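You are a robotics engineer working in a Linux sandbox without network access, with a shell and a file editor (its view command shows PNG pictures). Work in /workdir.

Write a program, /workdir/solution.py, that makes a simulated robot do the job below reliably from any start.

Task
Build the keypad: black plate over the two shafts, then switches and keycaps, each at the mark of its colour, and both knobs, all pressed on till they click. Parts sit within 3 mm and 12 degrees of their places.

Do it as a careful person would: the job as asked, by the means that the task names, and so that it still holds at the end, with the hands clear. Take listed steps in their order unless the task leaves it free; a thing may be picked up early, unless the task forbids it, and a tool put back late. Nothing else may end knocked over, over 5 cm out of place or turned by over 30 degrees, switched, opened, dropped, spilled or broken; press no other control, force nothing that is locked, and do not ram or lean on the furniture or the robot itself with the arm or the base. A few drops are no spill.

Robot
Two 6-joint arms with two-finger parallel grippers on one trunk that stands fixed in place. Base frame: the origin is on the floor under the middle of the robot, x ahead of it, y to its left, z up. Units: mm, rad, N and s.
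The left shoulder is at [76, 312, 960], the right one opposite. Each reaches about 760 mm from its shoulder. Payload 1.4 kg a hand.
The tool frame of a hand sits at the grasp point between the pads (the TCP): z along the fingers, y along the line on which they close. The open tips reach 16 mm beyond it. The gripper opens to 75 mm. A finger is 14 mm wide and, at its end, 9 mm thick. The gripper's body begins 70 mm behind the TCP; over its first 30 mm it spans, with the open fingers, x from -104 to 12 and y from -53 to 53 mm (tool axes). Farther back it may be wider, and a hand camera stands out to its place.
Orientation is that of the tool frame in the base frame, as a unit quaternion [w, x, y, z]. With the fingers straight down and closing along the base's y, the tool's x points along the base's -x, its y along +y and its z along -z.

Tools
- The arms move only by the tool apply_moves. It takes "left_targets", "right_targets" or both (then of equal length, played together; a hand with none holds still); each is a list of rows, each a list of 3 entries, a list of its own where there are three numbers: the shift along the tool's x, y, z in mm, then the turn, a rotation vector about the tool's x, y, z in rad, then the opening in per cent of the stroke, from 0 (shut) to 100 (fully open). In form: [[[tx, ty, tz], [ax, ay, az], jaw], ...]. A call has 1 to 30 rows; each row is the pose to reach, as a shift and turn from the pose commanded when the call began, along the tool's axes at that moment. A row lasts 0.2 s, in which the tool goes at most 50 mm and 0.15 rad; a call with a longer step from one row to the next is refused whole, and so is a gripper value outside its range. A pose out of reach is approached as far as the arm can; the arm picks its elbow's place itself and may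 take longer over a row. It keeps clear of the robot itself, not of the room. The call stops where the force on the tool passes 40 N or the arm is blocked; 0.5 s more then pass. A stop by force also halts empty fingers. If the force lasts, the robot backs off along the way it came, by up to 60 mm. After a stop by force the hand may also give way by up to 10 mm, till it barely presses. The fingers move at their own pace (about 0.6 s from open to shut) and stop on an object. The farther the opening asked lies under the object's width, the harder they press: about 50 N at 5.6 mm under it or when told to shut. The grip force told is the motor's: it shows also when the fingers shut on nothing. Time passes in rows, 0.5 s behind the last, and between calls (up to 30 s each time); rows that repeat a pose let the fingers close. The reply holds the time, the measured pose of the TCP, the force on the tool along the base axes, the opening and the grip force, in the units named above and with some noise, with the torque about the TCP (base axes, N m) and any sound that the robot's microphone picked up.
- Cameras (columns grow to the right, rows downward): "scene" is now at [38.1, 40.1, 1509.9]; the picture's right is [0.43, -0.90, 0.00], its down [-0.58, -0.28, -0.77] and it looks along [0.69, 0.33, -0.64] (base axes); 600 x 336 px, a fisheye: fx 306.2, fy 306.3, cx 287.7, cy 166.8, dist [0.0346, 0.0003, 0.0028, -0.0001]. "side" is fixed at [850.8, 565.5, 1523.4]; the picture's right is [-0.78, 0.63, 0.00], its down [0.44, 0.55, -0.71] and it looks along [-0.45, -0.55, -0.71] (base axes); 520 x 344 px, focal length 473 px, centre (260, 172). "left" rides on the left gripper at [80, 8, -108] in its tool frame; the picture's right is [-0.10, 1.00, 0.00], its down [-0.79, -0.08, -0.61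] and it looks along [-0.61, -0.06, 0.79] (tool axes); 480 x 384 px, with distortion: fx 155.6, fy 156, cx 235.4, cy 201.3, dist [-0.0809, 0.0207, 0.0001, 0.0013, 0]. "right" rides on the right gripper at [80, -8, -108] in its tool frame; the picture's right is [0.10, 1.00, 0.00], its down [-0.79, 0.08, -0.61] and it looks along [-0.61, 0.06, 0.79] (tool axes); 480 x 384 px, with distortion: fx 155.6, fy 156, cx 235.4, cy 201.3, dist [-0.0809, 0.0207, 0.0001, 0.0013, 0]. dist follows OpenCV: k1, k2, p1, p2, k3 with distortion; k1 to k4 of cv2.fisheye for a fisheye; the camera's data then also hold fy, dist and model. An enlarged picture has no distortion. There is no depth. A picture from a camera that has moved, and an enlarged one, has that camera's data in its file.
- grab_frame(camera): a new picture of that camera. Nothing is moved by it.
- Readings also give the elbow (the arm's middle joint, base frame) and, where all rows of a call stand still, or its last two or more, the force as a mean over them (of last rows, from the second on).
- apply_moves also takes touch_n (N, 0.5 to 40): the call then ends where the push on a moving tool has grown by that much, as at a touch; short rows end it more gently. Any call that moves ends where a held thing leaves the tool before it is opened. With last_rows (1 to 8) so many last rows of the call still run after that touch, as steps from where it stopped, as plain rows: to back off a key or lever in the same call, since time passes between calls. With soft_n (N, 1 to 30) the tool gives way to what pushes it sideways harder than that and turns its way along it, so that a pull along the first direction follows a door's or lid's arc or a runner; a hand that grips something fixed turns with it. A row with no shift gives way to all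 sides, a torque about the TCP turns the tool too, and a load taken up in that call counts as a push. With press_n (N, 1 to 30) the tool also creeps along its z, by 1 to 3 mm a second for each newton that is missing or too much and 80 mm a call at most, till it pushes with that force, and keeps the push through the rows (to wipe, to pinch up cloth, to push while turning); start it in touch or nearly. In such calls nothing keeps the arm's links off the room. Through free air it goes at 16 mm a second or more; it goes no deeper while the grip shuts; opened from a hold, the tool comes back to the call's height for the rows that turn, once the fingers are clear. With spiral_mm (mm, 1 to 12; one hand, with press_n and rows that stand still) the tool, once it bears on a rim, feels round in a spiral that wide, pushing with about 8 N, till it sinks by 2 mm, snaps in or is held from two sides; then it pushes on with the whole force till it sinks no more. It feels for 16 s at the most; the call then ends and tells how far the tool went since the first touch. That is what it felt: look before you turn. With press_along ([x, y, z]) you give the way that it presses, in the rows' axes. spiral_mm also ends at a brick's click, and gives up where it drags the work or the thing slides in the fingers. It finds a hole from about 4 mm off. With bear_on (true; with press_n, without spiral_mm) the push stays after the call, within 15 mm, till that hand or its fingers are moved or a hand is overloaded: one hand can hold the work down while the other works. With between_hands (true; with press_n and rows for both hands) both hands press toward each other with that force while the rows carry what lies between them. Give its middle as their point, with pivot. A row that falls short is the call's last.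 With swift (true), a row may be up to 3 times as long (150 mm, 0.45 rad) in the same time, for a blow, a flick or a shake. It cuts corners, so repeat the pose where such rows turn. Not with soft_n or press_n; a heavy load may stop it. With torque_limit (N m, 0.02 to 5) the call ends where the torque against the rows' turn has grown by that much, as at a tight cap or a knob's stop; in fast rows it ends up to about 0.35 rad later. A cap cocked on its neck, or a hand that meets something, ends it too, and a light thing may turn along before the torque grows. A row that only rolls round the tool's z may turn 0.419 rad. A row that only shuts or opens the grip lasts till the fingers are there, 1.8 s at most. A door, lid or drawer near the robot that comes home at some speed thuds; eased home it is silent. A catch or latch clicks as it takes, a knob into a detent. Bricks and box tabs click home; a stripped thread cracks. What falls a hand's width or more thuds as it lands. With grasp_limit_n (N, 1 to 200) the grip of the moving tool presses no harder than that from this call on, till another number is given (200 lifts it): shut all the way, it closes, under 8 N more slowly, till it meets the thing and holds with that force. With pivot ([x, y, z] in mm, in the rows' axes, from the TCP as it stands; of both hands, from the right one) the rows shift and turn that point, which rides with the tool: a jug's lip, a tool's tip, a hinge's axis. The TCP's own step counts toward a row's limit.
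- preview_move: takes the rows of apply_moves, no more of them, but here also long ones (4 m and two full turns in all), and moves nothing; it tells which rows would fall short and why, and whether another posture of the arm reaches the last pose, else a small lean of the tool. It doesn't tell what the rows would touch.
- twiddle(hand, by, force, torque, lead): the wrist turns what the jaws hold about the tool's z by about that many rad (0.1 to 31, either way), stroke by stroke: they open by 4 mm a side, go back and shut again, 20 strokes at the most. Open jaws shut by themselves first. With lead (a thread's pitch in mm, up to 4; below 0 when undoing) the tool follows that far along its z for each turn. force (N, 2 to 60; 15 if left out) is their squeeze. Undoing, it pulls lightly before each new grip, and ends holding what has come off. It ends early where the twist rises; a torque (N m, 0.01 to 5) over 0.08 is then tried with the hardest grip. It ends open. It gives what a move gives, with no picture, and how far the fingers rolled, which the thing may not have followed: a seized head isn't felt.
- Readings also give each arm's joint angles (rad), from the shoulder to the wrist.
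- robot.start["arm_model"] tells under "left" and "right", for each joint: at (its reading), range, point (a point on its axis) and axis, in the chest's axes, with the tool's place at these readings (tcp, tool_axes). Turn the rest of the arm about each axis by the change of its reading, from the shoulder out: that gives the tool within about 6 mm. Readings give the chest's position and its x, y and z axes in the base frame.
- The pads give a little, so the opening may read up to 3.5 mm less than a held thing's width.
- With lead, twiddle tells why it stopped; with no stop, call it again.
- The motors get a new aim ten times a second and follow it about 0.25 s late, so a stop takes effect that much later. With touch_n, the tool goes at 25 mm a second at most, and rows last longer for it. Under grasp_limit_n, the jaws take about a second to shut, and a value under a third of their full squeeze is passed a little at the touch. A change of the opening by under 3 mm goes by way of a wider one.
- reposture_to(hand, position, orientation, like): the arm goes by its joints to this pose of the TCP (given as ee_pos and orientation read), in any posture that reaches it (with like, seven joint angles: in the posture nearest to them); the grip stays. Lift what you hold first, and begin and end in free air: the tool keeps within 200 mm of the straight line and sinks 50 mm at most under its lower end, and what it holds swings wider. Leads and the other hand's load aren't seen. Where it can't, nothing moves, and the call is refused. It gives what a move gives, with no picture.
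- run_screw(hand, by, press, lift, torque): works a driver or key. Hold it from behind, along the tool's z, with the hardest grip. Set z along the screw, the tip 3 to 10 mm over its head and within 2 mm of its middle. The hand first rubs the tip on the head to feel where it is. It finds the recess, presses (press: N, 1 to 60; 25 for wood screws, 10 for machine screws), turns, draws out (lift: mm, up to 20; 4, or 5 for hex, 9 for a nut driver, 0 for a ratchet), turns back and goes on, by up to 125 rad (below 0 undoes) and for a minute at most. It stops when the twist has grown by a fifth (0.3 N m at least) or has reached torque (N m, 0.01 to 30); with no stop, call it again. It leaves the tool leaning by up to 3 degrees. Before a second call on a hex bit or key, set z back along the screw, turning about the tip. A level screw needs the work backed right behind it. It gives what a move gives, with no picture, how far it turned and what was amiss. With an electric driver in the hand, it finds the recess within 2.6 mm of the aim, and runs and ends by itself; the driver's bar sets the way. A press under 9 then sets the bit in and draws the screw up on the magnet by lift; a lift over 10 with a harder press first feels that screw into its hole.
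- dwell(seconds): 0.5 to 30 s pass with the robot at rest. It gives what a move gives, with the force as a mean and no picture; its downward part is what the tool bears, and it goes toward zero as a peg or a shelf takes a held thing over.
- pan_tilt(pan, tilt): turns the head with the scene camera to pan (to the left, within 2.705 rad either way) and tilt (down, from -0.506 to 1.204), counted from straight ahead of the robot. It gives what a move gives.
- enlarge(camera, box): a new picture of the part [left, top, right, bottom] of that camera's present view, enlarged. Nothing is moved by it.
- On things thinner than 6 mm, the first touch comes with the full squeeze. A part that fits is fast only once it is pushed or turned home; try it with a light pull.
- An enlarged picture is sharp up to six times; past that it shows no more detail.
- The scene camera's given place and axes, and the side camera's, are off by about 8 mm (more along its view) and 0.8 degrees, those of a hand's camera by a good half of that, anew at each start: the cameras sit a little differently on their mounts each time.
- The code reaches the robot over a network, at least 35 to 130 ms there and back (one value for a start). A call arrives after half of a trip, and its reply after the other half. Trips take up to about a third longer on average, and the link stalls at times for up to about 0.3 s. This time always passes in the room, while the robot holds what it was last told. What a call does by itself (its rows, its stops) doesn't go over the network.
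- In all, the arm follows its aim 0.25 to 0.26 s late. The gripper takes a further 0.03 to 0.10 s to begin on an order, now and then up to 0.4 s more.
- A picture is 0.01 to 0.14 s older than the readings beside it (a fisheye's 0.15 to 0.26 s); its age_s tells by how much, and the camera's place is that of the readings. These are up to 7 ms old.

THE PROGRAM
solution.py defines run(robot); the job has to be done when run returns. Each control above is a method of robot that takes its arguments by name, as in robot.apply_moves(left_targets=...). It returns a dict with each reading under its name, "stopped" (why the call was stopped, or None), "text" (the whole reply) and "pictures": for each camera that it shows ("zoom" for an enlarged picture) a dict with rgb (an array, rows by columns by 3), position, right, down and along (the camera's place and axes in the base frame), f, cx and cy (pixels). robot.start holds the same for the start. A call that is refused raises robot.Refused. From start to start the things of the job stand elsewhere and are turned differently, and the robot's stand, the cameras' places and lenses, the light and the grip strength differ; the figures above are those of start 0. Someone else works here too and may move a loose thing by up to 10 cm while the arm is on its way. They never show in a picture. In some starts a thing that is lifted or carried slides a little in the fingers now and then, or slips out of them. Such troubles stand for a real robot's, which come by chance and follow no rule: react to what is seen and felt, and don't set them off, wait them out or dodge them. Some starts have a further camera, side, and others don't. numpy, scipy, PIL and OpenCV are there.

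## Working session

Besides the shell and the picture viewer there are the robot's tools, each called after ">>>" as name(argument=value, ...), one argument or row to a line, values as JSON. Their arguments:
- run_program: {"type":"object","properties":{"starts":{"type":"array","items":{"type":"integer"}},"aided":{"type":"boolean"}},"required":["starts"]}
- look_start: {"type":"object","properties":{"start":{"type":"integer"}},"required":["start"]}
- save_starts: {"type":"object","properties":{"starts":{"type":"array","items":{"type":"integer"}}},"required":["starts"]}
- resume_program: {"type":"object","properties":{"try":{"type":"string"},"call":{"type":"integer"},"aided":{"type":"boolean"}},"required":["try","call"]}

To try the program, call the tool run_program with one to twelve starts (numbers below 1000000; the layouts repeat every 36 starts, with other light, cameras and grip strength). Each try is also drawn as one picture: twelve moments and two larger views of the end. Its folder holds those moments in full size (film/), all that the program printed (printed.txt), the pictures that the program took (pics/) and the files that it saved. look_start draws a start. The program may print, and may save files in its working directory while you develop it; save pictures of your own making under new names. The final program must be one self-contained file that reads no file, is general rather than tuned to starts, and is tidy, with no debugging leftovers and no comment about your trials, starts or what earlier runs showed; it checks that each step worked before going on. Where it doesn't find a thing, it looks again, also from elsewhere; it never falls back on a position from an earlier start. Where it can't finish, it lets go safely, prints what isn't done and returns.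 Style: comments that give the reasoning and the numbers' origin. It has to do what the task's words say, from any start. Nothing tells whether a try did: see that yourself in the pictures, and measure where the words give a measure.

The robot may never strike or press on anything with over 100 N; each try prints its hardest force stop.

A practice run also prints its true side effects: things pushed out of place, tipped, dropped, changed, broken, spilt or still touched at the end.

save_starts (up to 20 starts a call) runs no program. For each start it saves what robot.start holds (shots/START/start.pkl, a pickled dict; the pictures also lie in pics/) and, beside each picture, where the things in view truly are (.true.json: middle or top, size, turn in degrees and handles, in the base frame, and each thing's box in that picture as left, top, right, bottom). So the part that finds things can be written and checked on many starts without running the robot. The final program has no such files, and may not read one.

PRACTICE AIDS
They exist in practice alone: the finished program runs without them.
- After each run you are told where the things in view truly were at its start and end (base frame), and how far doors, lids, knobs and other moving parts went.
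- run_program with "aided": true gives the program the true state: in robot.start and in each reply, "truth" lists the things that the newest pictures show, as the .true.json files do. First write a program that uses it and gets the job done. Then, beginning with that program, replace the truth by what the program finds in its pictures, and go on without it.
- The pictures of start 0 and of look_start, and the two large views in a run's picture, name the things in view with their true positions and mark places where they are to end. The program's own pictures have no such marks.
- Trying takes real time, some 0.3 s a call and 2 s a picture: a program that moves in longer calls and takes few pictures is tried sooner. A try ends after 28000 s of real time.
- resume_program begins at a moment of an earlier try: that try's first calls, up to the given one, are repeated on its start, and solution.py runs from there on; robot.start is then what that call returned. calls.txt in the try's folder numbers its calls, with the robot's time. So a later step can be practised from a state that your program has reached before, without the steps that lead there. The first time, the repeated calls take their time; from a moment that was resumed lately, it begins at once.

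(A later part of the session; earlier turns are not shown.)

>>> run_program(
  starts=[0],
  aided=true,
)

```text
start 0: the program ran to its end; ended at 11 s after 15 calls; force stops 0; side effects: none; picture: runs/004_start0/film.png
truly, at the start (base frame, mm): keypad case middle [586.0, 129.0, 778.0], turned -88.0 degrees; black switch plate middle [435.0, 64.0, 774.0], turned -98.0 degrees; red key switch middle [487.0, 219.0, 771.0], turned 105.0 degrees; yellow key switch middle [516.0, 176.0, 771.0], turned -143.0 degrees; green key switch middle [442.0, 195.0, 771.0], turned -37.0 degrees; blue key switch middle [519.0, 290.0, 771.0], turned 125.0 degrees; red keycap middle [439.0, -148.0, 765.0], turned 131.0 degrees; yellow keycap middle [503.0, 18.0, 765.0], turned 168.0 degrees; green keycap middle [540.0, -179.0, 765.0], turned -52.0 degrees; blue keycap middle [536.0, -30.0, 765.0], turned -82.0 degrees; silver knob middle [605.0, -14.0, 768.0], turned -108.0 degrees; silver knob middle [494.0, -64.0, 768.0], turned -87.0 degrees; plate rest middle [435.0, 64.0, 766.0], turned -98.0 degrees
truly, at the end (base frame, mm): keypad case middle [586.0, 129.0, 778.0], turned -88.0 degrees; black switch plate middle [435.0, 64.0, 774.0], turned -98.0 degrees; red key switch middle [487.0, 219.0, 771.0], turned 105.0 degrees; yellow key switch middle [516.0, 176.0, 771.0], turned -143.0 degrees; green key switch middle [442.0, 195.0, 771.0], turned -37.0 degrees; blue key switch middle [519.0, 290.0, 771.0], turned 125.0 degrees; red keycap middle [439.0, -148.0, 765.0], turned 131.0 degrees; yellow keycap middle [503.0, 18.0, 765.0], turned 168.0 degrees; green keycap middle [540.0, -179.0, 765.0], turned -52.0 degrees; blue keycap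 middle [536.0, -30.0, 765.0], turned -82.0 degrees; silver knob middle [605.0, -14.0, 768.0], turned -108.0 degrees; silver knob middle [494.0, -64.0, 768.0], turned -87.0 degrees; plate rest middle [435.0, 64.0, 766.0], turned -98.0 degrees; folded glasses middle [678.0, 120.0, 781.0], turned -86.0 degrees; glasses case middle [730.0, 300.0, 780.0], turned -80.0 degrees; power bank middle [765.0, 20.0, 772.0], turned -90.0 degrees
m here)', 'left hand would fall short': 'row 1, 2 (row 1: joint 4 at its end (1 is at the shoulder); short by 32.0 mm and 0.0 rad; no clear posture reaches the last pose from here)', 'truth': [{'name': 'keypad case', 'centre': [586.0, 129.0, 778.0], 'size': [196.0, 66.0, 36.0], 'yaw': -88.0, 'tilt': 0, 'foot_top_z': [760.0, 796.0]}, {'name': 'black switch plate', 'centre': [435.0, 64.0, 774.0], 'size': [184.0, 36.0, 4.0], 'yaw': -98.0, 'tilt': 0, 'foot_top_z': [772.0, 776.0]}, {'name': 'red key switch', 'centre': [487.0, 219.0, 771.0], 'size': [16.0, 16.0, 21.0], 'yaw': 105.0, 'tilt': 0, 'foot_top_z': [760.0, 781.0]}, {'name': 'yellow key switch', 'centre': [516.0, 176.0, 771.0], 'size': [16.0, 16.0, 21.0], 'yaw': -143.0, 'tilt': 0, 'foot_top_z': [760.0, 781.0]}, {'name': 'green key switch', 'centre': [442.0, 195.0, 771.0], 'size': [16.0, 16.0, 21.0], 'yaw': -37.0, 'tilt': 0, 'foot_top_z': [760.0, 781.0]}, {'name': 'blue key switch', 'centre': [519.0, 290.0, 771.0], 'size': [16.0, 16.0, 21.0], 'yaw': 125.0, 'tilt': 0, 'foot_top_z': [760.0, 781.0]}, {'name': 'red keycap', 'centre': [439.0, -148.0, 765.0], 'size': [18.0, 18.0, 11.0], 'yaw': 131.0, 'tilt': 0, 'foot_top_z': [760.0, 771.0]}, {'name': 'yellow keycap', 'centre': [503.0, 18.0, 765.0], 'size': [18.0, 18.0, 11.0], 'yaw': 168.0, 'tilt': 0, 'foot_top_z': [760.0, 771.0]}, {'name': 'green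 keycap', 'centre': [540.0, -179.0, 765.0], 'size': [18.0, 18.0, 11.0], 'yaw': -52.0, 'tilt': 0, 'foot_top_z': [760.0, 771.0]}, {'name': 'blue keycap', 'centre': [536.0, -30.0, 765.0], 'size': [18.0, 18.0, 11.0], 'yaw': -82.0, 'tilt': 0, 'foot_top_z': [760.0, 771.0]}, {'name': 'silver knob', 'centre': [605.0, -14.0, 768.0], 'size': [22.0, 22.0, 16.0], 'yaw': -108.0, 'tilt': 0, 'foot_top_z': [760.0, 776.0]}, {'name': 'silver knob', 'centre': [494.0, -64.0, 768.0], 'size': [22.0, 22.0, 16.0], 'yaw': -87.0, 'tilt': 0, 'foot_top_z': [760.0, 776.0]}, {'name': 'plate rest', 'centre': [435.0, 64.0, 766.0], 'size': [130.0, 48.0, 12.0], 'yaw': -98.0, 'tilt': 0, 'foot_top_z': [760.0, 772.0]}, {'name': 'folded glasses', 'centre': [678.0, 120.0, 781.0], 'size': [138.0, 50.0, 41.0], 'yaw': -86.0, 'tilt': 0, 'foot_top_z': [760.0, 801.0]}, {'name': 'glasses case', 'centre': [730.0, 300.0, 780.0], 'size': [159.0, 64.0, 40.0], 'yaw': -80.0, 'tilt': 1, 'foot_top_z': [759.0, 801.0]}, {'name': 'power bank', 'centre': [765.0, 20.0, 772.0], 'size': [150.0, 75.0, 24.0], 'yaw': -90.0, 'tilt': 0, 'foot_top_z': [760.0, 784.0]}], 'pictures': {}}
```

```bash
cd /workdir/runs/004_start0; ls . pics film; cat calls.txt | cut -c1-300; tail -n +3 printed.txt | cut -c1-900
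```

```text
.:
calls.txt
film
film.png
pics
printed.txt
solution.py

film:
00_0s.png
01_0s.png
02_5s.png
03_5s.png
04_5s.png
05_5s.png
06_11s.png
07_11s.png
08_11s.png
09_11s.png
10_11s.png
11_11s.png

pics:
000_left.json
000_left.png
000_right.json
000_right.png
000_scene.json
000_scene.png
000_side.json
000_side.png
002_zoom.json
002_zoom.png
003_zoom.json
003_zoom.png
004_zoom.json
004_zoom.png
005_zoom.json
005_zoom.png
008_zoom.json
008_zoom.png
010_zoom.json
010_zoom.png
012_left.json
012_left.png
013_zoom.json
013_zoom.png
1 2.2 s apply_moves
2 2.3 s enlarge
3 2.4 s enlarge
4 2.5 s enlarge
5 2.6 s enlarge
6 5.4 s apply_moves
7 5.5 s enlarge
8 6.5 s apply_moves
9 6.5 s enlarge
10 7.8 s apply_moves
11 7.8 s grab_frame
12 7.9 s enlarge
13 9.5 s dwell
14 10.8 s pan_tilt
15 10.9 s preview_move
GO right [300, -400, 1000] 1.0420784950256348 ['stopped', 'text', 'clock', 'left_ee_pos', 'left_orientation', 'left_wrist_force', 'left_wrist_torque', 'left_grip_width', 'left_finger_force', 'left_joint angles', 'left_elbow', 'right_ee_pos', 'right_orientation', 'right_wrist_force', 'right_wrist_torque', 'right_grip_width', 'right_finger_force', 'right_joint angles', 'right_elbow', "right joints allow a turn about the tool's z of", 'chest position', 'chest axes', 'head pan, tilt', 'truth', 'pictures'] []
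clock: 2.2
left_ee_pos: [246.1, 481.7, 980.3]
left_orientation: [-0.001, 0.0, 1.0, 0.008]
left_wrist_force: [-0.6, 0.0, -0.1]
left_wrist_torque: [0.0, 0.01, 0.0]
left_grip_width: 75.2
left_finger_force: 0.0
left_joint angles: [-0.661, 0.072, 0.0, 1.751, 1.311, 1.585, -0.66]
left_elbow: [91.0, 326.1, 1221.3]
right_ee_pos: [299.2, -401.5, 998.9]
right_orientation: [0.0, -0.002, 1.0, -0.005]
right_wrist_force: [-4.7, 2.6, -3.4]
right_wrist_torque: [-0.1, -0.02, -0.06]
right_grip_width: 75.1
right_finger_force: 0.0
right_joint angles: [-0.339, 0.108, 0.0, 1.635, 1.395, 1.581, -0.342]
right_elbow: [107.4, -313.2, 1219.7]
right joints allow a turn about the tool's z of: [2.443, -1.745]
chest position: [-0.0, 0.0, 960.0]
chest axes: [[1.0, 0.0, 0.0], [0.0, 1.0, 0.0], [0.0, 0.0, 1.0]]
head pan, tilt: [0.445, 0.695]
ZOOM 0.5503530502319336 3.13 times; it has an f, cx and cy of its own {'zoom': {'position': array([ 850.8,  565.5, 1523.4]), 'right': array([-0.777 ,  0.6295,  0.    ]), 'down': array([ 0.4439,  0.5479, -0.709 ]), 'along': array([-0.4464, -0.5509, -0.7052]), 'f': 1477.8, 'cx': 369.5, 'cy': -134.5, 'age_s': 0.048, 'rgb': (344, 520, 3)}}
ZOOM 0.3334341049194336 3.44 times; it has an f, cx and cy of its own {'zoom': {'position': array([ 850.8,  565.5, 1523.4]), 'right': array([-0.777 ,  0.6295,  0.    ]), 'down': array([ 0.4439,  0.5479, -0.709 ]), 'along': array([-0.4464, -0.5509, -0.7052]), 'f': 1625.6, 'cx': 225.6, 'cy': 6.9, 'age_s': 0.071, 'rgb': (344, 520, 3)}}
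ZOOM 0.30097317695617676 4.30 times; it has an f, cx and cy of its own {'zoom': {'position': array([ 850.8,  565.5, 1523.4]), 'right': array([-0.777 ,  0.6295,  0.    ]), 'down': array([ 0.4439,  0.5479, -0.709 ]), 'along': array([-0.4464, -0.5509, -0.7052]), 'f': 2032.0, 'cx': 45.0, 'cy': -313.9, 'age_s': 0.094, 'rgb': (344, 520, 3)}}
ZOOM 0.34493136405944824 3.82 times; it has an f, cx and cy of its own {'zoom': {'position': array([ 850.8,  565.5, 1523.4]), 'right': array([-0.777 ,  0.6295,  0.    ]), 'down': array([ 0.4439,  0.5479, -0.709 ]), 'along': array([-0.4464, -0.5509, -0.7052]), 'f': 1806.3, 'cx': 508.4, 'cy': 84.1, 'age_s': 0.06, 'rgb': (344, 520, 3)}}
GO left [586. 129. 898.] 1.2206130027770996 ['stopped', 'text', 'clock', 'left_ee_pos', 'left_orientation', 'left_wrist_force', 'left_wrist_torque', 'left_grip_width', 'left_finger_force', 'left_joint angles', 'left_elbow', 'left hand out of reach, approached as far as the arm can', 'right_ee_pos', 'right_orientation', 'right_wrist_force', 'right_wrist_torque', 'right_grip_width', 'right_finger_force', 'right_joint angles', 'right_elbow', "left joints allow a turn about the tool's z of", 'chest position', 'chest axes', 'head pan, tilt', 'truth', 'pictures'] []
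clock: 5.4
left_ee_pos: [495.4, 222.8, 922.3]
left_orientation: [0.005, -0.001, 1.0, -0.004]
left_wrist_force: [8.2, -1.5, 1.3]
left_wrist_torque: [0.02, 0.04, 0.03]
left_grip_width: 75.2
left_finger_force: 0.1
left_joint angles: [0.159, 0.955, 0.0, 0.653, 1.522, 1.566, 0.161]
left_elbow: [290.9, 263.9, 1111.8]
left hand out of reach, approached as far as the arm can: row 10 (row 10: joint 4 at its end (1 is at the shoulder); short by 19.0 mm and 0.0 rad)
right_ee_pos: [299.5, -401.5, 999.0]
right_orientation: [0.001, -0.002, 1.0, -0.005]
right_wrist_force: [-1.2, 0.5, -1.2]
right_wrist_torque: [-0.08, 0.02, 0.0]
right_grip_width: 75.1
right_finger_force: 0.1
right_joint angles: [-0.339, 0.108, 0.0, 1.635, 1.393, 1.58, -0.342]
right_elbow: [107.4, -313.2, 1219.7]
left joints allow a turn about the tool's z of: [2.269, -1.92]
chest position: [-0.0, 0.0, 960.0]
chest axes: [[1.0, 0.0, 0.0], [0.0, 1.0, 0.0], [0.0, 0.0, 1.0]]
head pan, tilt: [0.445, 0.695]
ZOOM 1.2744097709655762 2.65 times; it has an f, cx and cy of its own {'zoom': {'position': array([ 413.9,  231. , 1029.7]), 'right': array([ 0.097 ,  0.9953, -0.0079]), 'down': array([ 0.7811, -0.0712,  0.6204]), 'along': array([ 0.6169, -0.0663, -0.7843]), 'f': 412.0, 'cx': 227.5, 'cy': 223.7, 'age_s': 0.023, 'rgb': (384, 480, 3)}}
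GO left [586. 129. 838.] 0.47464513778686523 ['stopped', 'text', 'clock', 'left_ee_pos', 'left_orientation', 'left_wrist_force', 'left_wrist_torque', 'left_grip_width', 'left_finger_force', 'left_joint angles', 'left_elbow', 'right_ee_pos', 'right_orientation', 'right_wrist_force', 'right_wrist_torque', 'right_grip_width', 'right_finger_force', 'right_joint angles', 'right_elbow', "left joints allow a turn about the tool's z of", 'chest position', 'chest axes', 'head pan, tilt', 'truth', 'pictures'] []
clock: 6.5
left_ee_pos: [493.9, 223.0, 853.6]
left_orientation: [-0.004, -0.001, 1.0, -0.001]
left_wrist_force: [8.4, -1.8, 0.2]
left_wrist_torque: [-0.04, 0.11, 0.01]
left_grip_width: 75.2
left_finger_force: 0.1
left_joint angles: [0.159, 0.949, 0.0, 0.942, 1.258, 1.567, 0.161]
left_elbow: [293.1, 260.5, 1111.6]
right_ee_pos: [299.4, -401.7, 999.0]
right_orientation: [0.001, -0.001, 1.0, -0.005]
right_wrist_force: [-0.6, 0.5, -0.6]
right_wrist_torque: [-0.08, 0.02, -0.03]
right_grip_width: 75.1
right_finger_force: 0.1
right_joint angles: [-0.339, 0.108, 0.0, 1.635, 1.393, 1.58, -0.342]
right_elbow: [107.4, -313.2, 1219.7]
left joints allow a turn about the tool's z of: [2.269, -1.92]
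chest position: [-0.0, 0.0, 960.0]
chest axes: [[1.0, 0.0, 0.0], [0.0, 1.0, 0.0], [0.0, 0.0, 1.0]]
head pan, tilt: [0.445, 0.695]
ZOOM 0.46187472343444824 2.65 times; it has an f, cx and cy of its own {'zoom': {'position': array([414.8, 231.6, 962.5]), 'right': array([ 0.096 ,  0.9954, -0.0056]), 'down': array([ 0.7928, -0.0731,  0.6051]), 'along': array([ 0.6018, -0.0626, -0.7962]), 'f': 412.0, 'cx': 227.5, 'cy': 223.7, 'age_s': 0.043, 'rgb': (384, 480, 3)}}
GO left [586. 129. 838.] 0.5028727054595947 ['stopped', 'text', 'clock', 'left_ee_pos', 'left_orientation', 'left_wrist_force', 'left_mean force', 'left_wrist_torque', 'left_grip_width', 'left_finger_force', 'left_joint angles', 'left_elbow', 'right_ee_pos', 'right_orientation', 'right_wrist_force', 'right_mean force', 'right_wrist_torque', 'right_grip_width', 'right_finger_force', 'right_joint angles', 'right_elbow', "left joints allow a turn about the tool's z of", 'chest position', 'chest axes', 'head pan, tilt', 'truth', 'pictures'] []
clock: 7.8
left_ee_pos: [494.1, 223.2, 854.6]
left_orientation: [-0.003, -0.001, 1.0, 0.001]
left_wrist_force: [2.6, -0.5, -0.9]
left_mean force: [3.8, -0.31, -0.09]
left_wrist_torque: [-0.04, 0.03, -0.04]
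left_grip_width: 17.0
left_finger_force: 0.0
left_joint angles: [0.159, 0.946, 0.0, 0.942, 1.258, 1.573, 0.161]
left_elbow: [291.5, 261.5, 1114.7]
right_ee_pos: [299.4, -401.8, 999.0]
right_orientation: [0.001, -0.001, 1.0, -0.005]
right_wrist_force: [-1.2, 1.1, -0.9]
right_mean force: [-0.61, 1.19, -0.9]
right_wrist_torque: [-0.09, 0.01, -0.04]
right_grip_width: 75.1
right_finger_force: 0.2
right_joint angles: [-0.339, 0.108, 0.0, 1.635, 1.393, 1.58, -0.342]
right_elbow: [107.4, -313.2, 1219.7]
left joints allow a turn about the tool's z of: [2.269, -1.92]
chest position: [-0.0, 0.0, 960.0]
chest axes: [[1.0, 0.0, 0.0], [0.0, 1.0, 0.0], [0.0, 0.0, 1.0]]
head pan, tilt: [0.445, 0.695]
taken
ZOOM 0.3972337245941162 4.73 times; it has an f, cx and cy of its own {'zoom': {'position': array([414.5, 231.4, 963.4]), 'right': array([ 0.0967,  0.9953, -0.0014]), 'down': array([ 0.7908, -0.076 ,  0.6073]), 'along': array([ 0.6044, -0.0599, -0.7945]), 'f': 736.5, 'cx': 217.9, 'cy': 198.1, 'age_s': 0.029, 'rgb': (384, 480, 3)}}
clock: 9.5
left_ee_pos: [494.1, 223.2, 854.6]
left_orientation: [-0.003, -0.001, 1.0, 0.001]
left_wrist_force: [1.6, -0.9, 0.1]
left_mean force: [2.13, -0.35, -0.56]
left_wrist_torque: [-0.06, 0.03, 0.0]
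left_grip_width: 17.0
left_finger_force: 0.0
left_joint angles: [0.159, 0.946, 0.0, 0.942, 1.258, 1.573, 0.161]
left_elbow: [291.5, 261.5, 1114.7]
right_ee_pos: [299.4, -401.8, 999.0]
right_orientation: [0.001, -0.001, 1.0, -0.005]
right_wrist_force: [-0.6, -0.1, -0.6]
right_mean force: [-0.97, 0.86, -0.63]
right_wrist_torque: [-0.06, 0.02, 0.02]
right_grip_width: 75.1
right_finger_force: 0.1
right_joint angles: [-0.34, 0.108, 0.0, 1.635, 1.393, 1.58, -0.342]
right_elbow: [107.4, -313.2, 1219.7]
chest position: [-0.0, 0.0, 960.0]
chest axes: [[1.0, 0.0, 0.0], [0.0, 1.0, 0.0], [0.0, 0.0, 1.0]]
head pan, tilt: [0.445, 0.695]
clock: 10.8
left_ee_pos: [494.1, 223.2, 854.7]
left_orientation: [-0.003, -0.001, 1.0, 0.001]
left_wrist_force: [2.9, -0.7, 0.1]
left_wrist_torque: [-0.04, 0.05, 0.0]
left_grip_width: 17.0
left_finger_force: 0.1
left_joint angles: [0.159, 0.946, 0.0, 0.942, 1.258, 1.573, 0.161]
left_elbow: [291.5, 261.5, 1114.7]
right_ee_pos: [299.4, -401.6, 999.0]
right_orientation: [0.0, -0.001, 1.0, -0.005]
right_wrist_force: [-1.8, 0.4, -1.5]
right_wrist_torque: [-0.06, 0.01, 0.02]
right_grip_width: 75.1
right_finger_force: 0.1
right_joint angles: [-0.339, 0.11, 0.0, 1.635, 1.395, 1.581, -0.34]
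right_elbow: [107.4, -313.2, 1219.7]
chest position: [-0.0, 0.0, 960.0]
chest axes: [[1.0, 0.0, 0.0], [0.0, 1.0, 0.0], [0.0, 0.0, 1.0]]
head pan, tilt: [0.201, 1.0] []
{'stopped': None, 'text': 'left hand would fall short: row 1, 2 (row 1: joint 4 at its end (1 is at the shoulder); short by 32.0 mm and 0.0 rad; no clear posture reaches the last pose from here)', 'left hand would fall short': 'row 1, 2 (row 1: joint 4 at its end (1 is at the shoulder); short by 32.0 mm and 0.0 rad; no clear posture reaches the last pose from here)', 'truth': [{'name': 'keypad case', 'centre': [586.0, 129.0, 778.0], 'size': [196.0, 66.0, 36.0], 'yaw': -88.0, 'tilt': 0, 'foot_top_z': [760.0, 796.0]}, {'name': 'black switch plate', 'centre': [435.0, 64.0, 774.0], 'size': [184.0, 36.0, 4.0], 'yaw': -98.0, 'tilt': 0, 'foot_top_z': [772.0, 776.0]}, {'name': 'red key switch', 'centre': [487.0, 219.0, 771.0], 'size': [16.0, 16.0, 21.0], 'yaw': 105.0, 'tilt': 0, 'foot_top_z': [760.0, 781.0]}, {'name': 'yellow key switch', 'centre': [516.0, 176.0, 771.0], 'size': [16.0, 16.0, 21.
```

View /workdir/runs/004_start0/film.png

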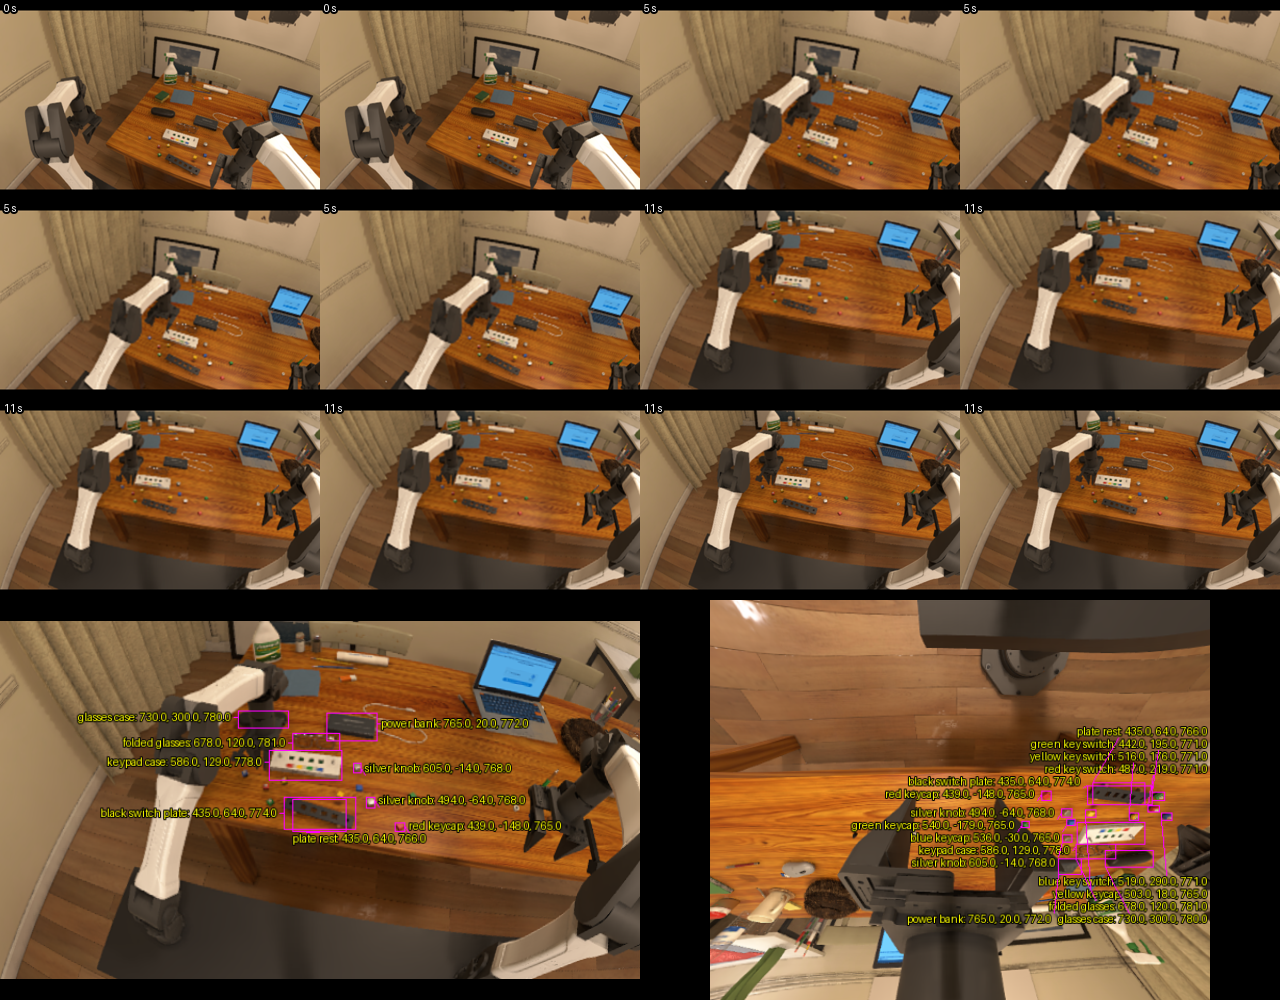

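```bash
cd /workdir; cat > dev/m.py <<'E'
import sys,cv2,numpy as np
out=sys.argv[1]; n=int(sys.argv[2]); sc=float(sys.argv[3])
ims=[]
for f in sys.argv[4:]:
    im=cv2.imread(f); im=cv2.resize(im,None,fx=sc,fy=sc,interpolation=cv2.INTER_CUBIC if sc>=1 else cv2.INTER_AREA)
    cv2.putText(im,f.split('/')[-1][:-4],(2,12),0,.4,(0,255,255),1); ims.append(im)
H=max(i.shape[0] for i in ims);W=max(i.shape[1] for i in ims)
ims=[np.pad(i,((0,H-i.shape[0]),(0,W-i.shape[1]),(0,0))) for i in ims]
while len(ims)%n: ims.append(np.zeros_like(ims[0]))
cv2.imwrite(out,np.vstack([np.hstack(ims[i:i+n]) for i in range(0,len(ims),n)]))
E
p=runs/004_start0/pics; python3 dev/m.py dev/a.png 3 1.1 $p/00[2-8]_zoom.png $p/010_zoom.png $p/012_left.png $p/013_zoom.png
```

```text
(no output)
```

View /workdir/dev/a.png

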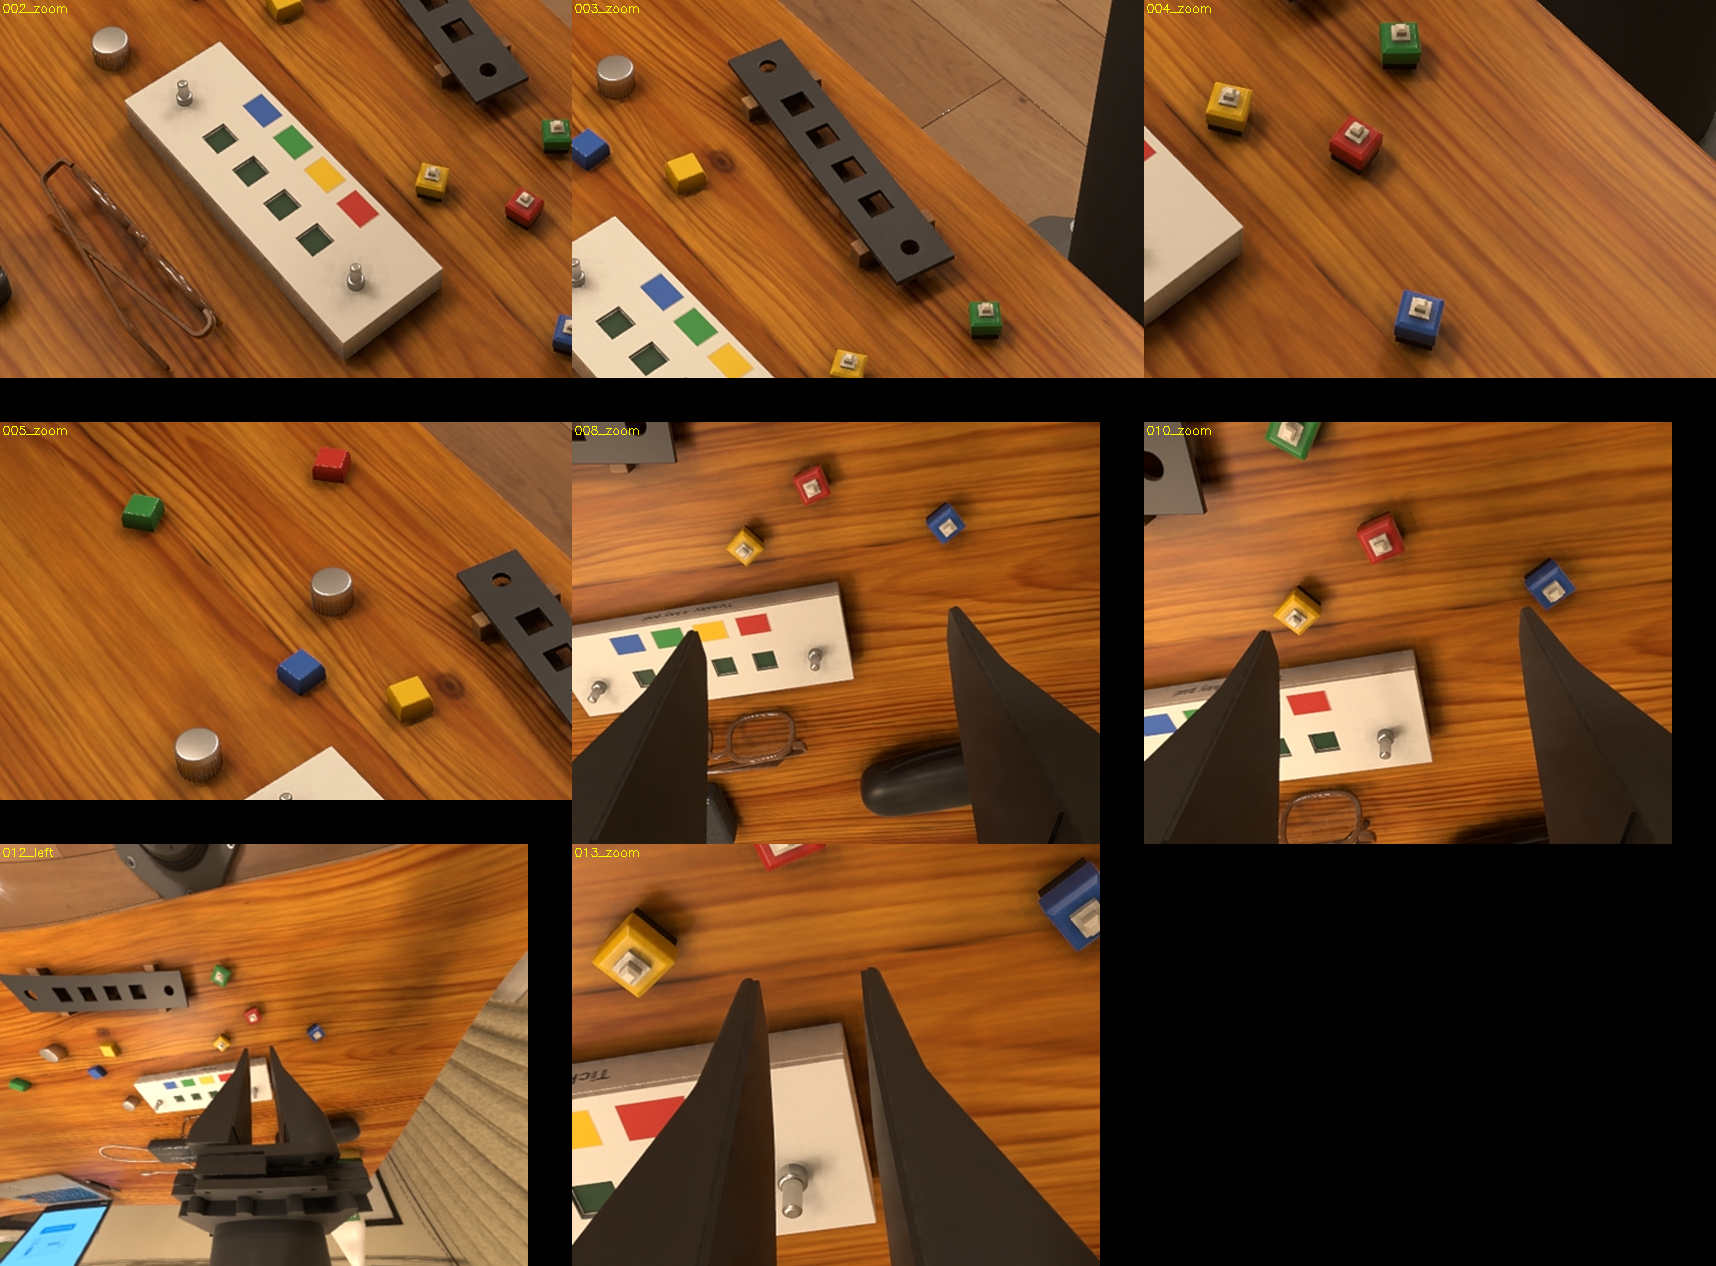

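```bash
cd /workdir; cat > dev/kin.py <<'E'
import numpy as np, pickle, json, glob
from scipy.spatial.transform import Rotation as Rot
def Rz(a): c,s=np.cos(a),np.sin(a); return np.array([[c,-s,0],[s,c,0],[0,0,1.]])
def Ry(a): c,s=np.cos(a),np.sin(a); return np.array([[c,0,s],[0,1,0],[-s,0,c]])
def toolR(head,tilt): return Rz(head)@Ry(-tilt)@np.diag([-1.,1,-1])
def fk(m,q):
    R=np.eye(3);t=np.zeros(3)
    for a,p,q0,qq in zip(m['axis'],m['point'],m['at'],q):
        a=np.array(a);p=np.array(p)
        if not a.any(): continue
        Q=Rot.from_rotvec(a/np.linalg.norm(a)*(qq-q0)).as_matrix()
        t=t+R@(p-Q@p);R=R@Q
    return R@np.array(m['tcp'])+t+[0,0,960],R@np.array(m['tool_axes']).T
def ik(side,p,R):
    b=np.array([60,300*side,960.])
    W=p-166.6*R[:,2]-44*R[:,0]-b
    az=np.arctan2(W[1],W[0]); e=np.array([np.cos(az),np.sin(az),0]); n=np.array([-e[1],e[0],0])
    z=R[:,2]; yaw=np.arcsin(z@n); ang=np.arctan2(z@e,z[2])%(2*np.pi)
    u=np.array([np.sin(ang),np.cos(ang)])
    w=np.array([W@e-20,W[2]])-73.6*u
    d=np.linalg.norm(w); L1,L2=264,252.3
    slack=L1+L2-d
    c=np.clip((d*d-L1*L1-L2*L2)/(2*L1*L2),-1,1); el=np.arccos(c)
    q1=np.arctan2(w[0],w[1])-np.arctan2(L2*np.sin(el),L1+L2*np.cos(el))
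    q3=el+.2402;q4=ang-q1-q3
    a5=np.cos(ang)*e-np.sin(ang)*np.array([0,0,1.])
    roll=np.arctan2(np.cross(a5,R[:,0])@z,a5@R[:,0])
    return np.array([az,q1,q3,q4,yaw,roll]),slack
def truth(s):
    T={}
    for f in glob.glob(f'/workdir/shots/{s}/pics/*.true.json'):
        for t in json.load(open(f))['things']: T[(t['name'],tuple(t['centre']))]=t
    return list(T.values())
if __name__=='__main__':
    d=pickle.load(open('shots/0/start.pkl','rb'))
    for h,sd in(('left',1),('right',-1)):
      for q in ([0.159, 0.946, 0.0, 0.942, 1.258, 1.573, 0.161],[.3,.5,0,1.2,.7,1.2,1.]):
        p,R=fk(d['arm_model'][h],q); print(h,q,p.round(1),ik(sd,p,R))
    def mint(sd,p,heads,ext=10,hov=25):
        for t in range(0,60,1):
            for hd in heads:
                R=toolR(hd,np.radians(t)); ok=True
                for dz in(0,hov):
                    q,s=ik(sd,np.array(p)+[0,0,dz]-ext*R[:,2],R)
                    ok&= s>8 and q[3]<1.48 and abs(q[5])<1.95 and q[2]<2.95
                if ok: return t
        return 99
    for s in range(36):
        T=truth(s); c=[t for t in T if t['name']=='keypad case'][0]; y=np.radians(c['yaw']); a=np.array([np.cos(y),np.sin(y),0]); C=np.array(c['centre'])
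        o=f'{s:2d} '
        for sd in(1,-1):
            o+='LR'[sd<0]+' plate %2d'%mint(sd,C,[y,y+np.pi])
            o+=' along '+','.join('%2d'%mint(sd,C+a*k+[0,0,8],[y,y+np.pi]) for k in(-39,39))
            o+=' across '+','.join('%2d'%mint(sd,C+a*k+[0,0,8],[y+np.pi/2,y-np.pi/2]) for k in(-39,39))
            o+=' knob '+','.join('%2d'%mint(sd,C+a*k+[0,0,15],np.radians(np.arange(-180,180,15))) for k in(-75,75))+' | '
        print(o)
        o='     '
        for t in sorted(T,key=lambda t:t['name'].split()[-1]):
            if t['name'].split()[-1] in('switch','keycap','knob','plate'):
                y=np.radians(t['yaw']); hs=y+np.arange(4)*np.pi/2 if 'knob' not in t['name'] else np.radians(np.arange(-180,180,15))
                if 'plate' in t['name']: hs=[y,y+np.pi]
                o+=t['name'].split()[-1][:3]+'%2d/%2d '%tuple(mint(sd,t['centre'],hs) for sd in(1,-1))
        print(o)
E
python3 dev/kin.py
```

```text
left [0.159, 0.946, 0.0, 0.942, 1.258, 1.573, 0.161] [494.5 223.6 854.9] (array([-0.15900017,  0.94583987,  0.94265334,  1.25769326,  0.00227553,
       -0.16107013]), np.float64(31.502688063303367))
left [0.3, 0.5, 0, 1.2, 0.7, 1.2, 1.0] [ 533.9   54.2 1044.5] (array([-0.29971046,  0.50009506,  1.2004713 ,  0.69967746, -0.37092757,
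       -0.99985785]), np.float64(58.344978777073436))
right [0.159, 0.946, 0.0, 0.942, 1.258, 1.573, 0.161] [ 494.5 -223.5  855. ] (array([ 0.1590171 ,  0.94559923,  0.94278442,  1.25753471, -0.00220103,
        0.16094601]), np.float64(31.514324933439752))
right [0.3, 0.5, 0, 1.2, 0.7, 1.2, 1.0] [ 533.8  -54.3 1044.6] (array([0.29969406, 0.49969922, 1.20075706, 0.69953741, 0.37097309,
       0.99966733]), np.float64(58.37903701902087))
 0 L plate 37 along 34,43 across 16,23 knob  0,25 | R plate 99 along 99,99 across 99,49 knob 99,37 | 
     key25/ 0 key 0/18 key47/ 0 key28/17 kno35/32 kno21/ 0 pla 0/11 swi 0/55 swi 0/43 swi 0/34 swi 0/99 
 1 L plate 99 along 99,99 across 18,18 knob 19,19 | R plate  0 along  9, 0 across  0, 0 knob 17, 0 | 
     key 0/ 0 key16/ 0 key 0/ 0 key 0/ 0 kno29/ 0 kno40/ 0 pla 0/12 swi15/30 swi23/52 swi 0/46 swi28/41 
 2 L plate  0 along  0, 0 across  0, 0 knob  0, 0 | R plate 99 along 99,99 across 99,99 knob 48,99 | 
     key 0/31 key 0/56 key 0/ 0 key 0/ 0 kno 0/30 kno 0/33 pla 0/99 swi 0/99 swi 0/99 swi 0/99 swi 0/99 
 3 L plate  0 along  0, 0 across  0, 0 knob  0, 0 | R plate 10 along 20, 2 across 20, 4 knob 23, 0 | 
     key 0/ 0 key 0/ 0 key15/ 0 key44/ 0 kno23/ 0 kno30/ 0 pla 0/ 0 swi 0/12 swi 0/36 swi 0/41 swi 0/19 
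 4 L plate  0 along  0, 0 across  0, 0 knob  0, 0 | R plate  8 along 17, 0 across 19, 0 knob 23, 0 | 
     key 0/ 0 key 3/ 0 key16/ 0 key47/ 0 kno20/ 0 kno26/ 0 pla 0/ 0 swi 0/26 swi 0/42 swi 0/26 swi 0/37 
 5 L plate 99 along 99,99 across 18,16 knob 20,16 | R plate 10 along 19, 1 across 99, 0 knob 27, 0 | 
     key 0/ 0 key 0/ 0 key11/ 0 key17/ 0 kno 0/ 0 kno40/ 0 pla 0/ 0 swi 0/42 swi20/45 swi 0/26 swi 0/44 
 6 L plate  5 along  0,15 across  2,14 knob  0,19 | R plate 40 along 47,34 across 34,22 knob 35,17 | 
     key12/ 0 key 0/ 0 key37/ 6 key38/ 0 kno54/26 kno99/26 pla 0/ 3 swi 9/57 swi 0/42 swi 0/29 swi 0/32 
 7 L plate  2 along  0,12 across  0,12 knob  0,17 | R plate 24 along 32,17 across 27,14 knob 29, 0 | 
     key 0/ 0 key 0/ 0 key45/ 0 key99/ 0 kno37/ 0 kno99/35 pla 0/ 3 swi 0/36 swi 0/45 swi 0/15 swi 0/47 
 8 L plate 99 along 99,99 across 17,16 knob 19,17 | R plate  0 along  4, 0 across  0, 0 knob  0, 0 | 
     key 0/ 0 key 0/ 0 key 0/ 0 key26/ 0 kno38/ 0 kno24/ 0 pla 0/ 0 swi12/23 swi 0/51 swi20/54 swi 0/33 
 9 L plate  0 along  0, 0 across  6, 5 knob  0, 0 | R plate  0 along  0, 0 across  0, 0 knob  0, 0 | 
     key 0/ 0 key22/ 0 key20/ 0 key 8/ 0 kno30/ 0 kno38/ 0 pla 0/ 0 swi15/39 swi 0/27 swi 0/37 swi 0/37 
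10 L plate 99 along 99,99 across 24,26 knob 24,28 | R plate  5 along  0,14 across  0,28 knob  0,22 | 
     key 0/ 0 key25/ 0 key39/ 0 key21/ 0 kno40/ 0 kno53/ 0 pla 0/ 0 swi36/37 swi52/56 swi21/52 swi 0/43 
11 L plate 99 along 99,99 across 30,27 knob 32,27 | R plate  3 along 12, 0 across  0, 0 knob 20, 0 | 
     key 0/ 0 key55/ 0 key22/ 0 key37/ 0 kno20/ 0 kno99/ 0 pla 0/ 0 swi30/32 swi 0/15 swi24/39 swi 0/46 
12 L plate 99 along 99,99 across 22,17 knob 24,16 | R plate  4 along 13, 0 across 99, 0 knob 21, 0 | 
     key 0/ 0 key20/ 0 key 0/ 0 key44/ 0 kno 0/ 0 kno 0/ 0 pla 0/ 0 swi43/49 swi12/39 swi 0/ 8 swi 0/58 
13 L plate  0 along  0, 0 across  0, 0 knob  0, 0 | R plate 99 along 99,99 across 99,99 knob 99,54 | 
     key 0/ 7 key 0/23 key 0/19 key 0/23 kno 0/39 kno 0/ 0 pla 0/99 swi 0/99 swi 0/99 swi 0/99 swi 0/99 
14 L plate 99 along 99,99 across 32,30 knob 34,30 | R plate 14 along 23, 5 across 99, 0 knob 30, 0 | 
     key 0/ 0 key19/ 0 key27/ 0 key 0/ 0 kno34/ 0 kno 0/ 0 pla 0/12 swi23/50 swi46/99 swi13/42 swi17/99 
15 L plate 99 along 99,99 across 30,32 knob 30,33 | R plate  0 along  0, 0 across  0, 0 knob  0, 0 | 
     key27/ 0 key 0/ 0 key 5/ 0 key99/ 0 kno36/ 0 kno99/ 0 pla 0/ 0 swi29/ 0 swi 0/ 0 swi 0/ 0 swi 0/30 
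16 L plate 99 along 99,99 across 29,30 knob 30,31 | R plate  0 along  9, 0 across  0, 0 knob 17, 0 | 
     key 0/ 0 key23/ 0 key31/ 0 key56/ 0 kno48/ 0 kno36/ 0 pla 0/ 0 swi11/ 5 swi40/48 swi23/32 swi14/17 
17 L plate  7 along  0,16 across  3,15 knob  0,20 | R plate  7 along 16, 0 across 15, 3 knob 20, 0 | 
     key19/ 0 key13/ 0 key37/ 0 key32/ 0 kno49/ 0 kno43/ 0 pla 0/ 0 swi 0/ 3 swi 0/48 swi 0/41 swi 0/ 1 
18 L plate 99 along 99,99 across 30,30 knob 32,31 | R plate  0 along  7, 0 across  0, 0 knob 15, 0 | 
     key39/ 0 key52/ 0 key44/ 0 key 6/ 0 kno99/ 0 kno99/ 0 pla99/ 0 swi45/40 swi 0/20 swi 0/ 0 swi15/32 
19 L plate 99 along 99,99 across 26,25 knob 27,25 | R plate 16 along 25, 8 across 99, 0 knob 32, 0 | 
     key18/ 0 key23/ 0 key 0/ 0 key37/ 0 kno46/ 0 kno25/ 0 pla 0/ 9 swi30/49 swi53/99 swi 4/45 swi16/54 
20 L plate 14 along  0,23 across  8,18 knob  0,22 | R plate 34 along 42,27 across 36,21 knob 36,16 | 
     key 0/ 0 key 0/ 0 key11/ 0 key24/ 0 kno30/ 0 kno54/15 pla 0/ 0 swi17/99 swi 0/55 swi 0/32 swi 0/99 
21 L plate  0 along  0, 0 across 10, 6 knob  0, 0 | R plate 10 along 19, 1 across 99, 0 knob 27, 0 | 
     key 0/ 0 key 0/ 0 key 2/ 0 key22/ 0 kno19/ 0 kno27/ 0 pla 0/11 swi 0/28 swi 0/39 swi 0/99 swi 0/42 
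22 L plate  0 along  0, 0 across  8,13 knob  0,17 | R plate 31 along 40,24 across 46,23 knob 39,14 | 
     key13/ 0 key 0/ 0 key37/ 0 key36/ 0 kno42/22 kno49/ 0 pla 0/ 5 swi 0/45 swi 0/99 swi 0/35 swi 0/99 
23 L plate 22 along 22,30 across 11,15 knob  0,17 | R plate  9 along  1,18 across  0,99 knob  0,26 | 
     key 0/ 0 key13/ 0 key 0/ 0 key 0/ 0 kno27/ 0 kno27/ 0 pla 0/10 swi30/19 swi52/99 swi 0/27 swi11/41 
24 L plate 38 along 32,46 across 21,33 knob 17,34 | R plate 99 along 99,99 across 43,31 knob 42,26 | 
     key15/ 0 key26/ 0 key40/ 0 key99/ 0 kno49/25 kno99/35 pla 0/ 3 swi 0/28 swi 0/99 swi 0/30 swi 0/36 
25 L plate 14 along  6,23 across  7,22 knob  0,24 | R plate 50 along 55,47 across 32,23 knob 34,19 | 
     key 6/ 0 key 0/ 0 key30/ 0 key99/18 kno47/38 kno45/21 pla 0/12 swi 0/99 swi 0/40 swi 0/ 0 swi 0/48 
26 L plate 99 along 99,99 across 27,24 knob 29,24 | R plate  9 along 18, 0 across 99, 0 knob 26, 0 | 
     key17/ 0 key10/ 0 key 5/ 0 key39/ 0 kno40/ 0 kno30/ 0 pla 0/ 0 swi50/52 swi37/53 swi12/35 swi24/38 
27 L plate 18 along 11,27 across 11,21 knob  0,24 | R plate 48 along 54,42 across 41,27 knob 40,21 | 
     key 0/ 0 key 8/ 0 key17/ 0 key26/ 0 kno39/18 kno45/ 0 pla 0/14 swi11/99 swi 0/56 swi 0/35 swi 0/47 
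28 L plate 99 along 99,99 across 27,31 knob 26,33 | R plate  2 along 11, 0 across 12, 0 knob 18, 0 | 
     key 0/ 0 key54/ 0 key51/ 0 key43/ 0 kno20/ 0 kno48/ 0 pla 0/ 0 swi 4/22 swi49/45 swi 0/ 0 swi 0/36 
29 L plate 99 along 99,99 across 26,26 knob 27,27 | R plate  0 along  0, 0 across  0, 0 knob  0, 0 | 
     key39/ 0 key46/ 0 key17/ 0 key55/ 0 kno 0/ 0 kno48/ 0 pla 0/ 0 swi44/18 swi16/27 swi 0/28 swi 0/ 0 
30 L plate  0 along  0, 0 across 10,11 knob  0, 0 | R plate  0 along  0, 0 across  0, 0 knob  0, 0 | 
     key21/ 0 key37/ 0 key 0/ 0 key 0/ 0 kno27/ 0 kno41/ 0 pla 0/ 0 swi30/36 swi43/56 swi 0/24 swi22/40 
31 L plate 99 along 99,99 across 33,31 knob 34,32 | R plate  2 along 11, 0 across  0, 0 knob 19, 0 | 
     key 0/ 0 key36/ 0 key 4/ 0 key99/ 0 kno57/ 0 kno35/ 0 pla 0/ 0 swi41/39 swi39/51 swi29/40 swi 0/24 
32 L plate 99 along 99,99 across 23,28 knob 22,31 | R plate  9 along  0,18 across  0,99 knob  0,26 | 
     key 0/ 0 key 4/ 0 key26/ 0 key53/ 0 kno21/ 0 kno31/ 0 pla 0/ 0 swi22/53 swi13/27 swi33/56 swi25/55 
33 L plate  1 along  0,11 across  0,11 knob  0,16 | R plate  0 along  8, 0 across  8, 0 knob 15, 0 | 
     key29/ 0 key27/ 0 key14/ 0 key53/ 0 kno42/ 0 kno41/ 0 pla 0/ 0 swi 0/41 swi 0/57 swi 0/18 swi 0/ 0 
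34 L plate  0 along  0, 0 across  0, 0 knob  0, 0 | R plate 99 along 99,99 across 99,99 knob 99,99 | 
     key 0/27 key 0/40 key 0/29 key 0/ 0 kno 0/39 kno 0/25 pla 0/55 swi 0/99 swi 0/99 swi 0/99 swi 0/99 
35 L plate  0 along  0, 0 across  0, 0 knob  0, 0 | R plate 32 along 41,25 across 99,29 knob 43,16 | 
     key 0/ 0 key 0/ 4 key 0/ 0 key 0/ 0 kno 0/22 kno 0/ 0 pla 0/12 swi 0/99 swi 0/99 swi 0/99 swi 0/57 
```

```bash
cd /workdir; cat > dev/base.py <<'E'
import numpy as np, cv2, time, pickle
from scipy.spatial.transform import Rotation as Rot
np.set_printoptions(precision=2,suppress=True,linewidth=160)
def qR(q): return Rot.from_quat([q[1],q[2],q[3],q[0]]).as_matrix()
def Rz(a): c,s=np.cos(a),np.sin(a); return np.array([[c,-s,0],[s,c,0],[0,0,1.]])
def Ry(a): c,s=np.cos(a),np.sin(a); return np.array([[c,0,s],[0,1,0],[-s,0,c]])
def toolR(head,tilt): return Rz(np.radians(head))@Ry(-np.radians(tilt))@np.diag([-1.,1,-1])
class X:
    def __init__(s,robot):
        s.robot=robot; s.r=robot.start; s.jaw={'left':100,'right':100}; s.log=[]
        s.T={}
        for t in s.r.get('truth',[]): s.T.setdefault(t['name'],t)
        s.cams={k:v for k,v in s.r['pictures'].items()}
    def call(s,name,**k):
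        r=getattr(s.robot,name)(**k)
        s.log.append((name,k,{a:b for a,b in r.items() if a!='pictures'}))
        if 'left_ee_pos' in r: s.r=r
        return r
    def pose(s,h): return np.array(s.r[h+'_ee_pos']),qR(s.r[h+'_orientation'])
    def rel(s,h,d,a=(0,0,0),jaw=None,n=None,hold=0,**k):
        R0=s.pose(h)[1]; d=R0.T@np.array(d,float); a=R0.T@np.array(a,float)
        if jaw is not None: s.jaw[h]=jaw
        n=n or int(max(1,np.ceil(np.linalg.norm(d)/35),np.ceil(np.linalg.norm(a)/.12)))
        rows=[[list(d*i/n),list(a*i/n),s.jaw[h]] for i in list(range(1,n+1))+[n]*hold]
        r=s.call('apply_moves',**{h+'_targets':rows},**k)
        ex={a:b for a,b in r.items() if not any(a.endswith(e) for e in('_pos','orientation','_force','torque','width','angles','elbow','z of','position','axes','tilt','truth','pictures','text','clock','mean force')) and b is not None}
        if ex: print('   !!',ex)
        return r
    def go(s,h,p,R,it=1,**k):
        for i in range(it):
            p0,R0=s.pose(h)
            r=s.rel(h,np.array(p)-p0,Rot.from_matrix(R@R0.T).as_rotvec(),**k)
        p0,R0=s.pose(h)
        print('go',len(s.log),h,np.array(p),'err',p0-p,np.degrees(Rot.from_matrix(R0@R.T).as_rotvec()),'F',r[h+'_wrist_force'],'w',r[h+'_grip_width'])
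        return r
    def px(s,cam,P):
        c=s.cams[cam]
        if cam in('left','right'):
            p,R=s.pose(cam); sg=1 if cam=='left' else -1
            pos=p+R@[80,8*sg,-108]; M=np.array([[-.097*sg,.995,0],[-.789,-.077*sg,-.609],[-.606,-.059*sg,.793]])@R.T
        else: pos=c['position'];M=np.array([c['right'],c['down'],c['along']])
        v=M@(np.array(P)-pos)
        return np.array([c['cx'],c['cy']])+c['f']*v[:2]/v[2]
    def zoom(s,cam,P,z):
        H,W=s.cams[cam]['rgb'].shape[:2]; u=s.px(cam,P); w,h=W/z/2,H/z/2
        u=np.clip(u,[w,h],[W-w,H-h])
        r=s.call('enlarge',camera=cam,box=[int(round(v)) for v in(u[0]-w,u[1]-h,u[0]+w,u[1]+h)])
        return r['pictures']['zoom']
    def save(s): pickle.dump(s.log,open('log.pkl','wb'))
E
cat dev/base.py > solution.py; cat >> solution.py <<'E'
def run(robot):
    x=X(robot)
    C=np.array(x.T['keypad case']['centre']); y=np.radians(x.T['keypad case']['yaw']); a=np.array([np.cos(y),np.sin(y),0])
    x.go('right',[250,-450,1000],toolR(0,20))
    x.go('left',[330,330,950],toolR(0,20))
    for k in(-70,-25,25,70): x.zoom('side',C+a*k,6)
    P=np.array(x.T['black switch plate']['centre'])
    for k in(-45,45): x.zoom('side',P+a*k,6)
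    for hd,tl in((0,0),(-90,0),(60,40)):
        x.go('left',[400,250,850],toolR(hd,tl),it=2,jaw=30)
        p,R=x.pose('left')
        x.zoom('side',p+R@[0,0,-50],2.2)
        x.zoom('side',p+R@[0,0,-10],6)
        x.zoom('side',p+R@[80,0,-108],6)
    x.go('left',[400,250,880],toolR(0,0),jaw=100)
    for hd,tl,k in((0,0,0),(0,25,0),(0,25,-60),(0,25,60),(-87,0,0),(-87,20,0),(-45,10,0)):
        x.go('left',C+a*k+[0,0,60],toolR(hd,tl),it=2)
        x.zoom('left',C+a*k,2.2)
        x.zoom('left',C+a*k,4)
    # small steps
    x.go('left',C+[0,0,60],toolR(0,20),it=2)
    for ax in range(3):
        for st in (1,1,1,1,1,1,-1,-1,-1,-1,-1,-1,-3,-3,3,3):
            p0,R0=x.pose('left'); d=np.eye(3)[ax]*st
            r=x.rel('left',d); p1,R1=x.pose('left')
            print(d,p1-p0,np.degrees(Rot.from_matrix(R1@R0.T).as_rotvec()),r['left_wrist_force'])
    x.save()
E
```

```text
(no output)
```

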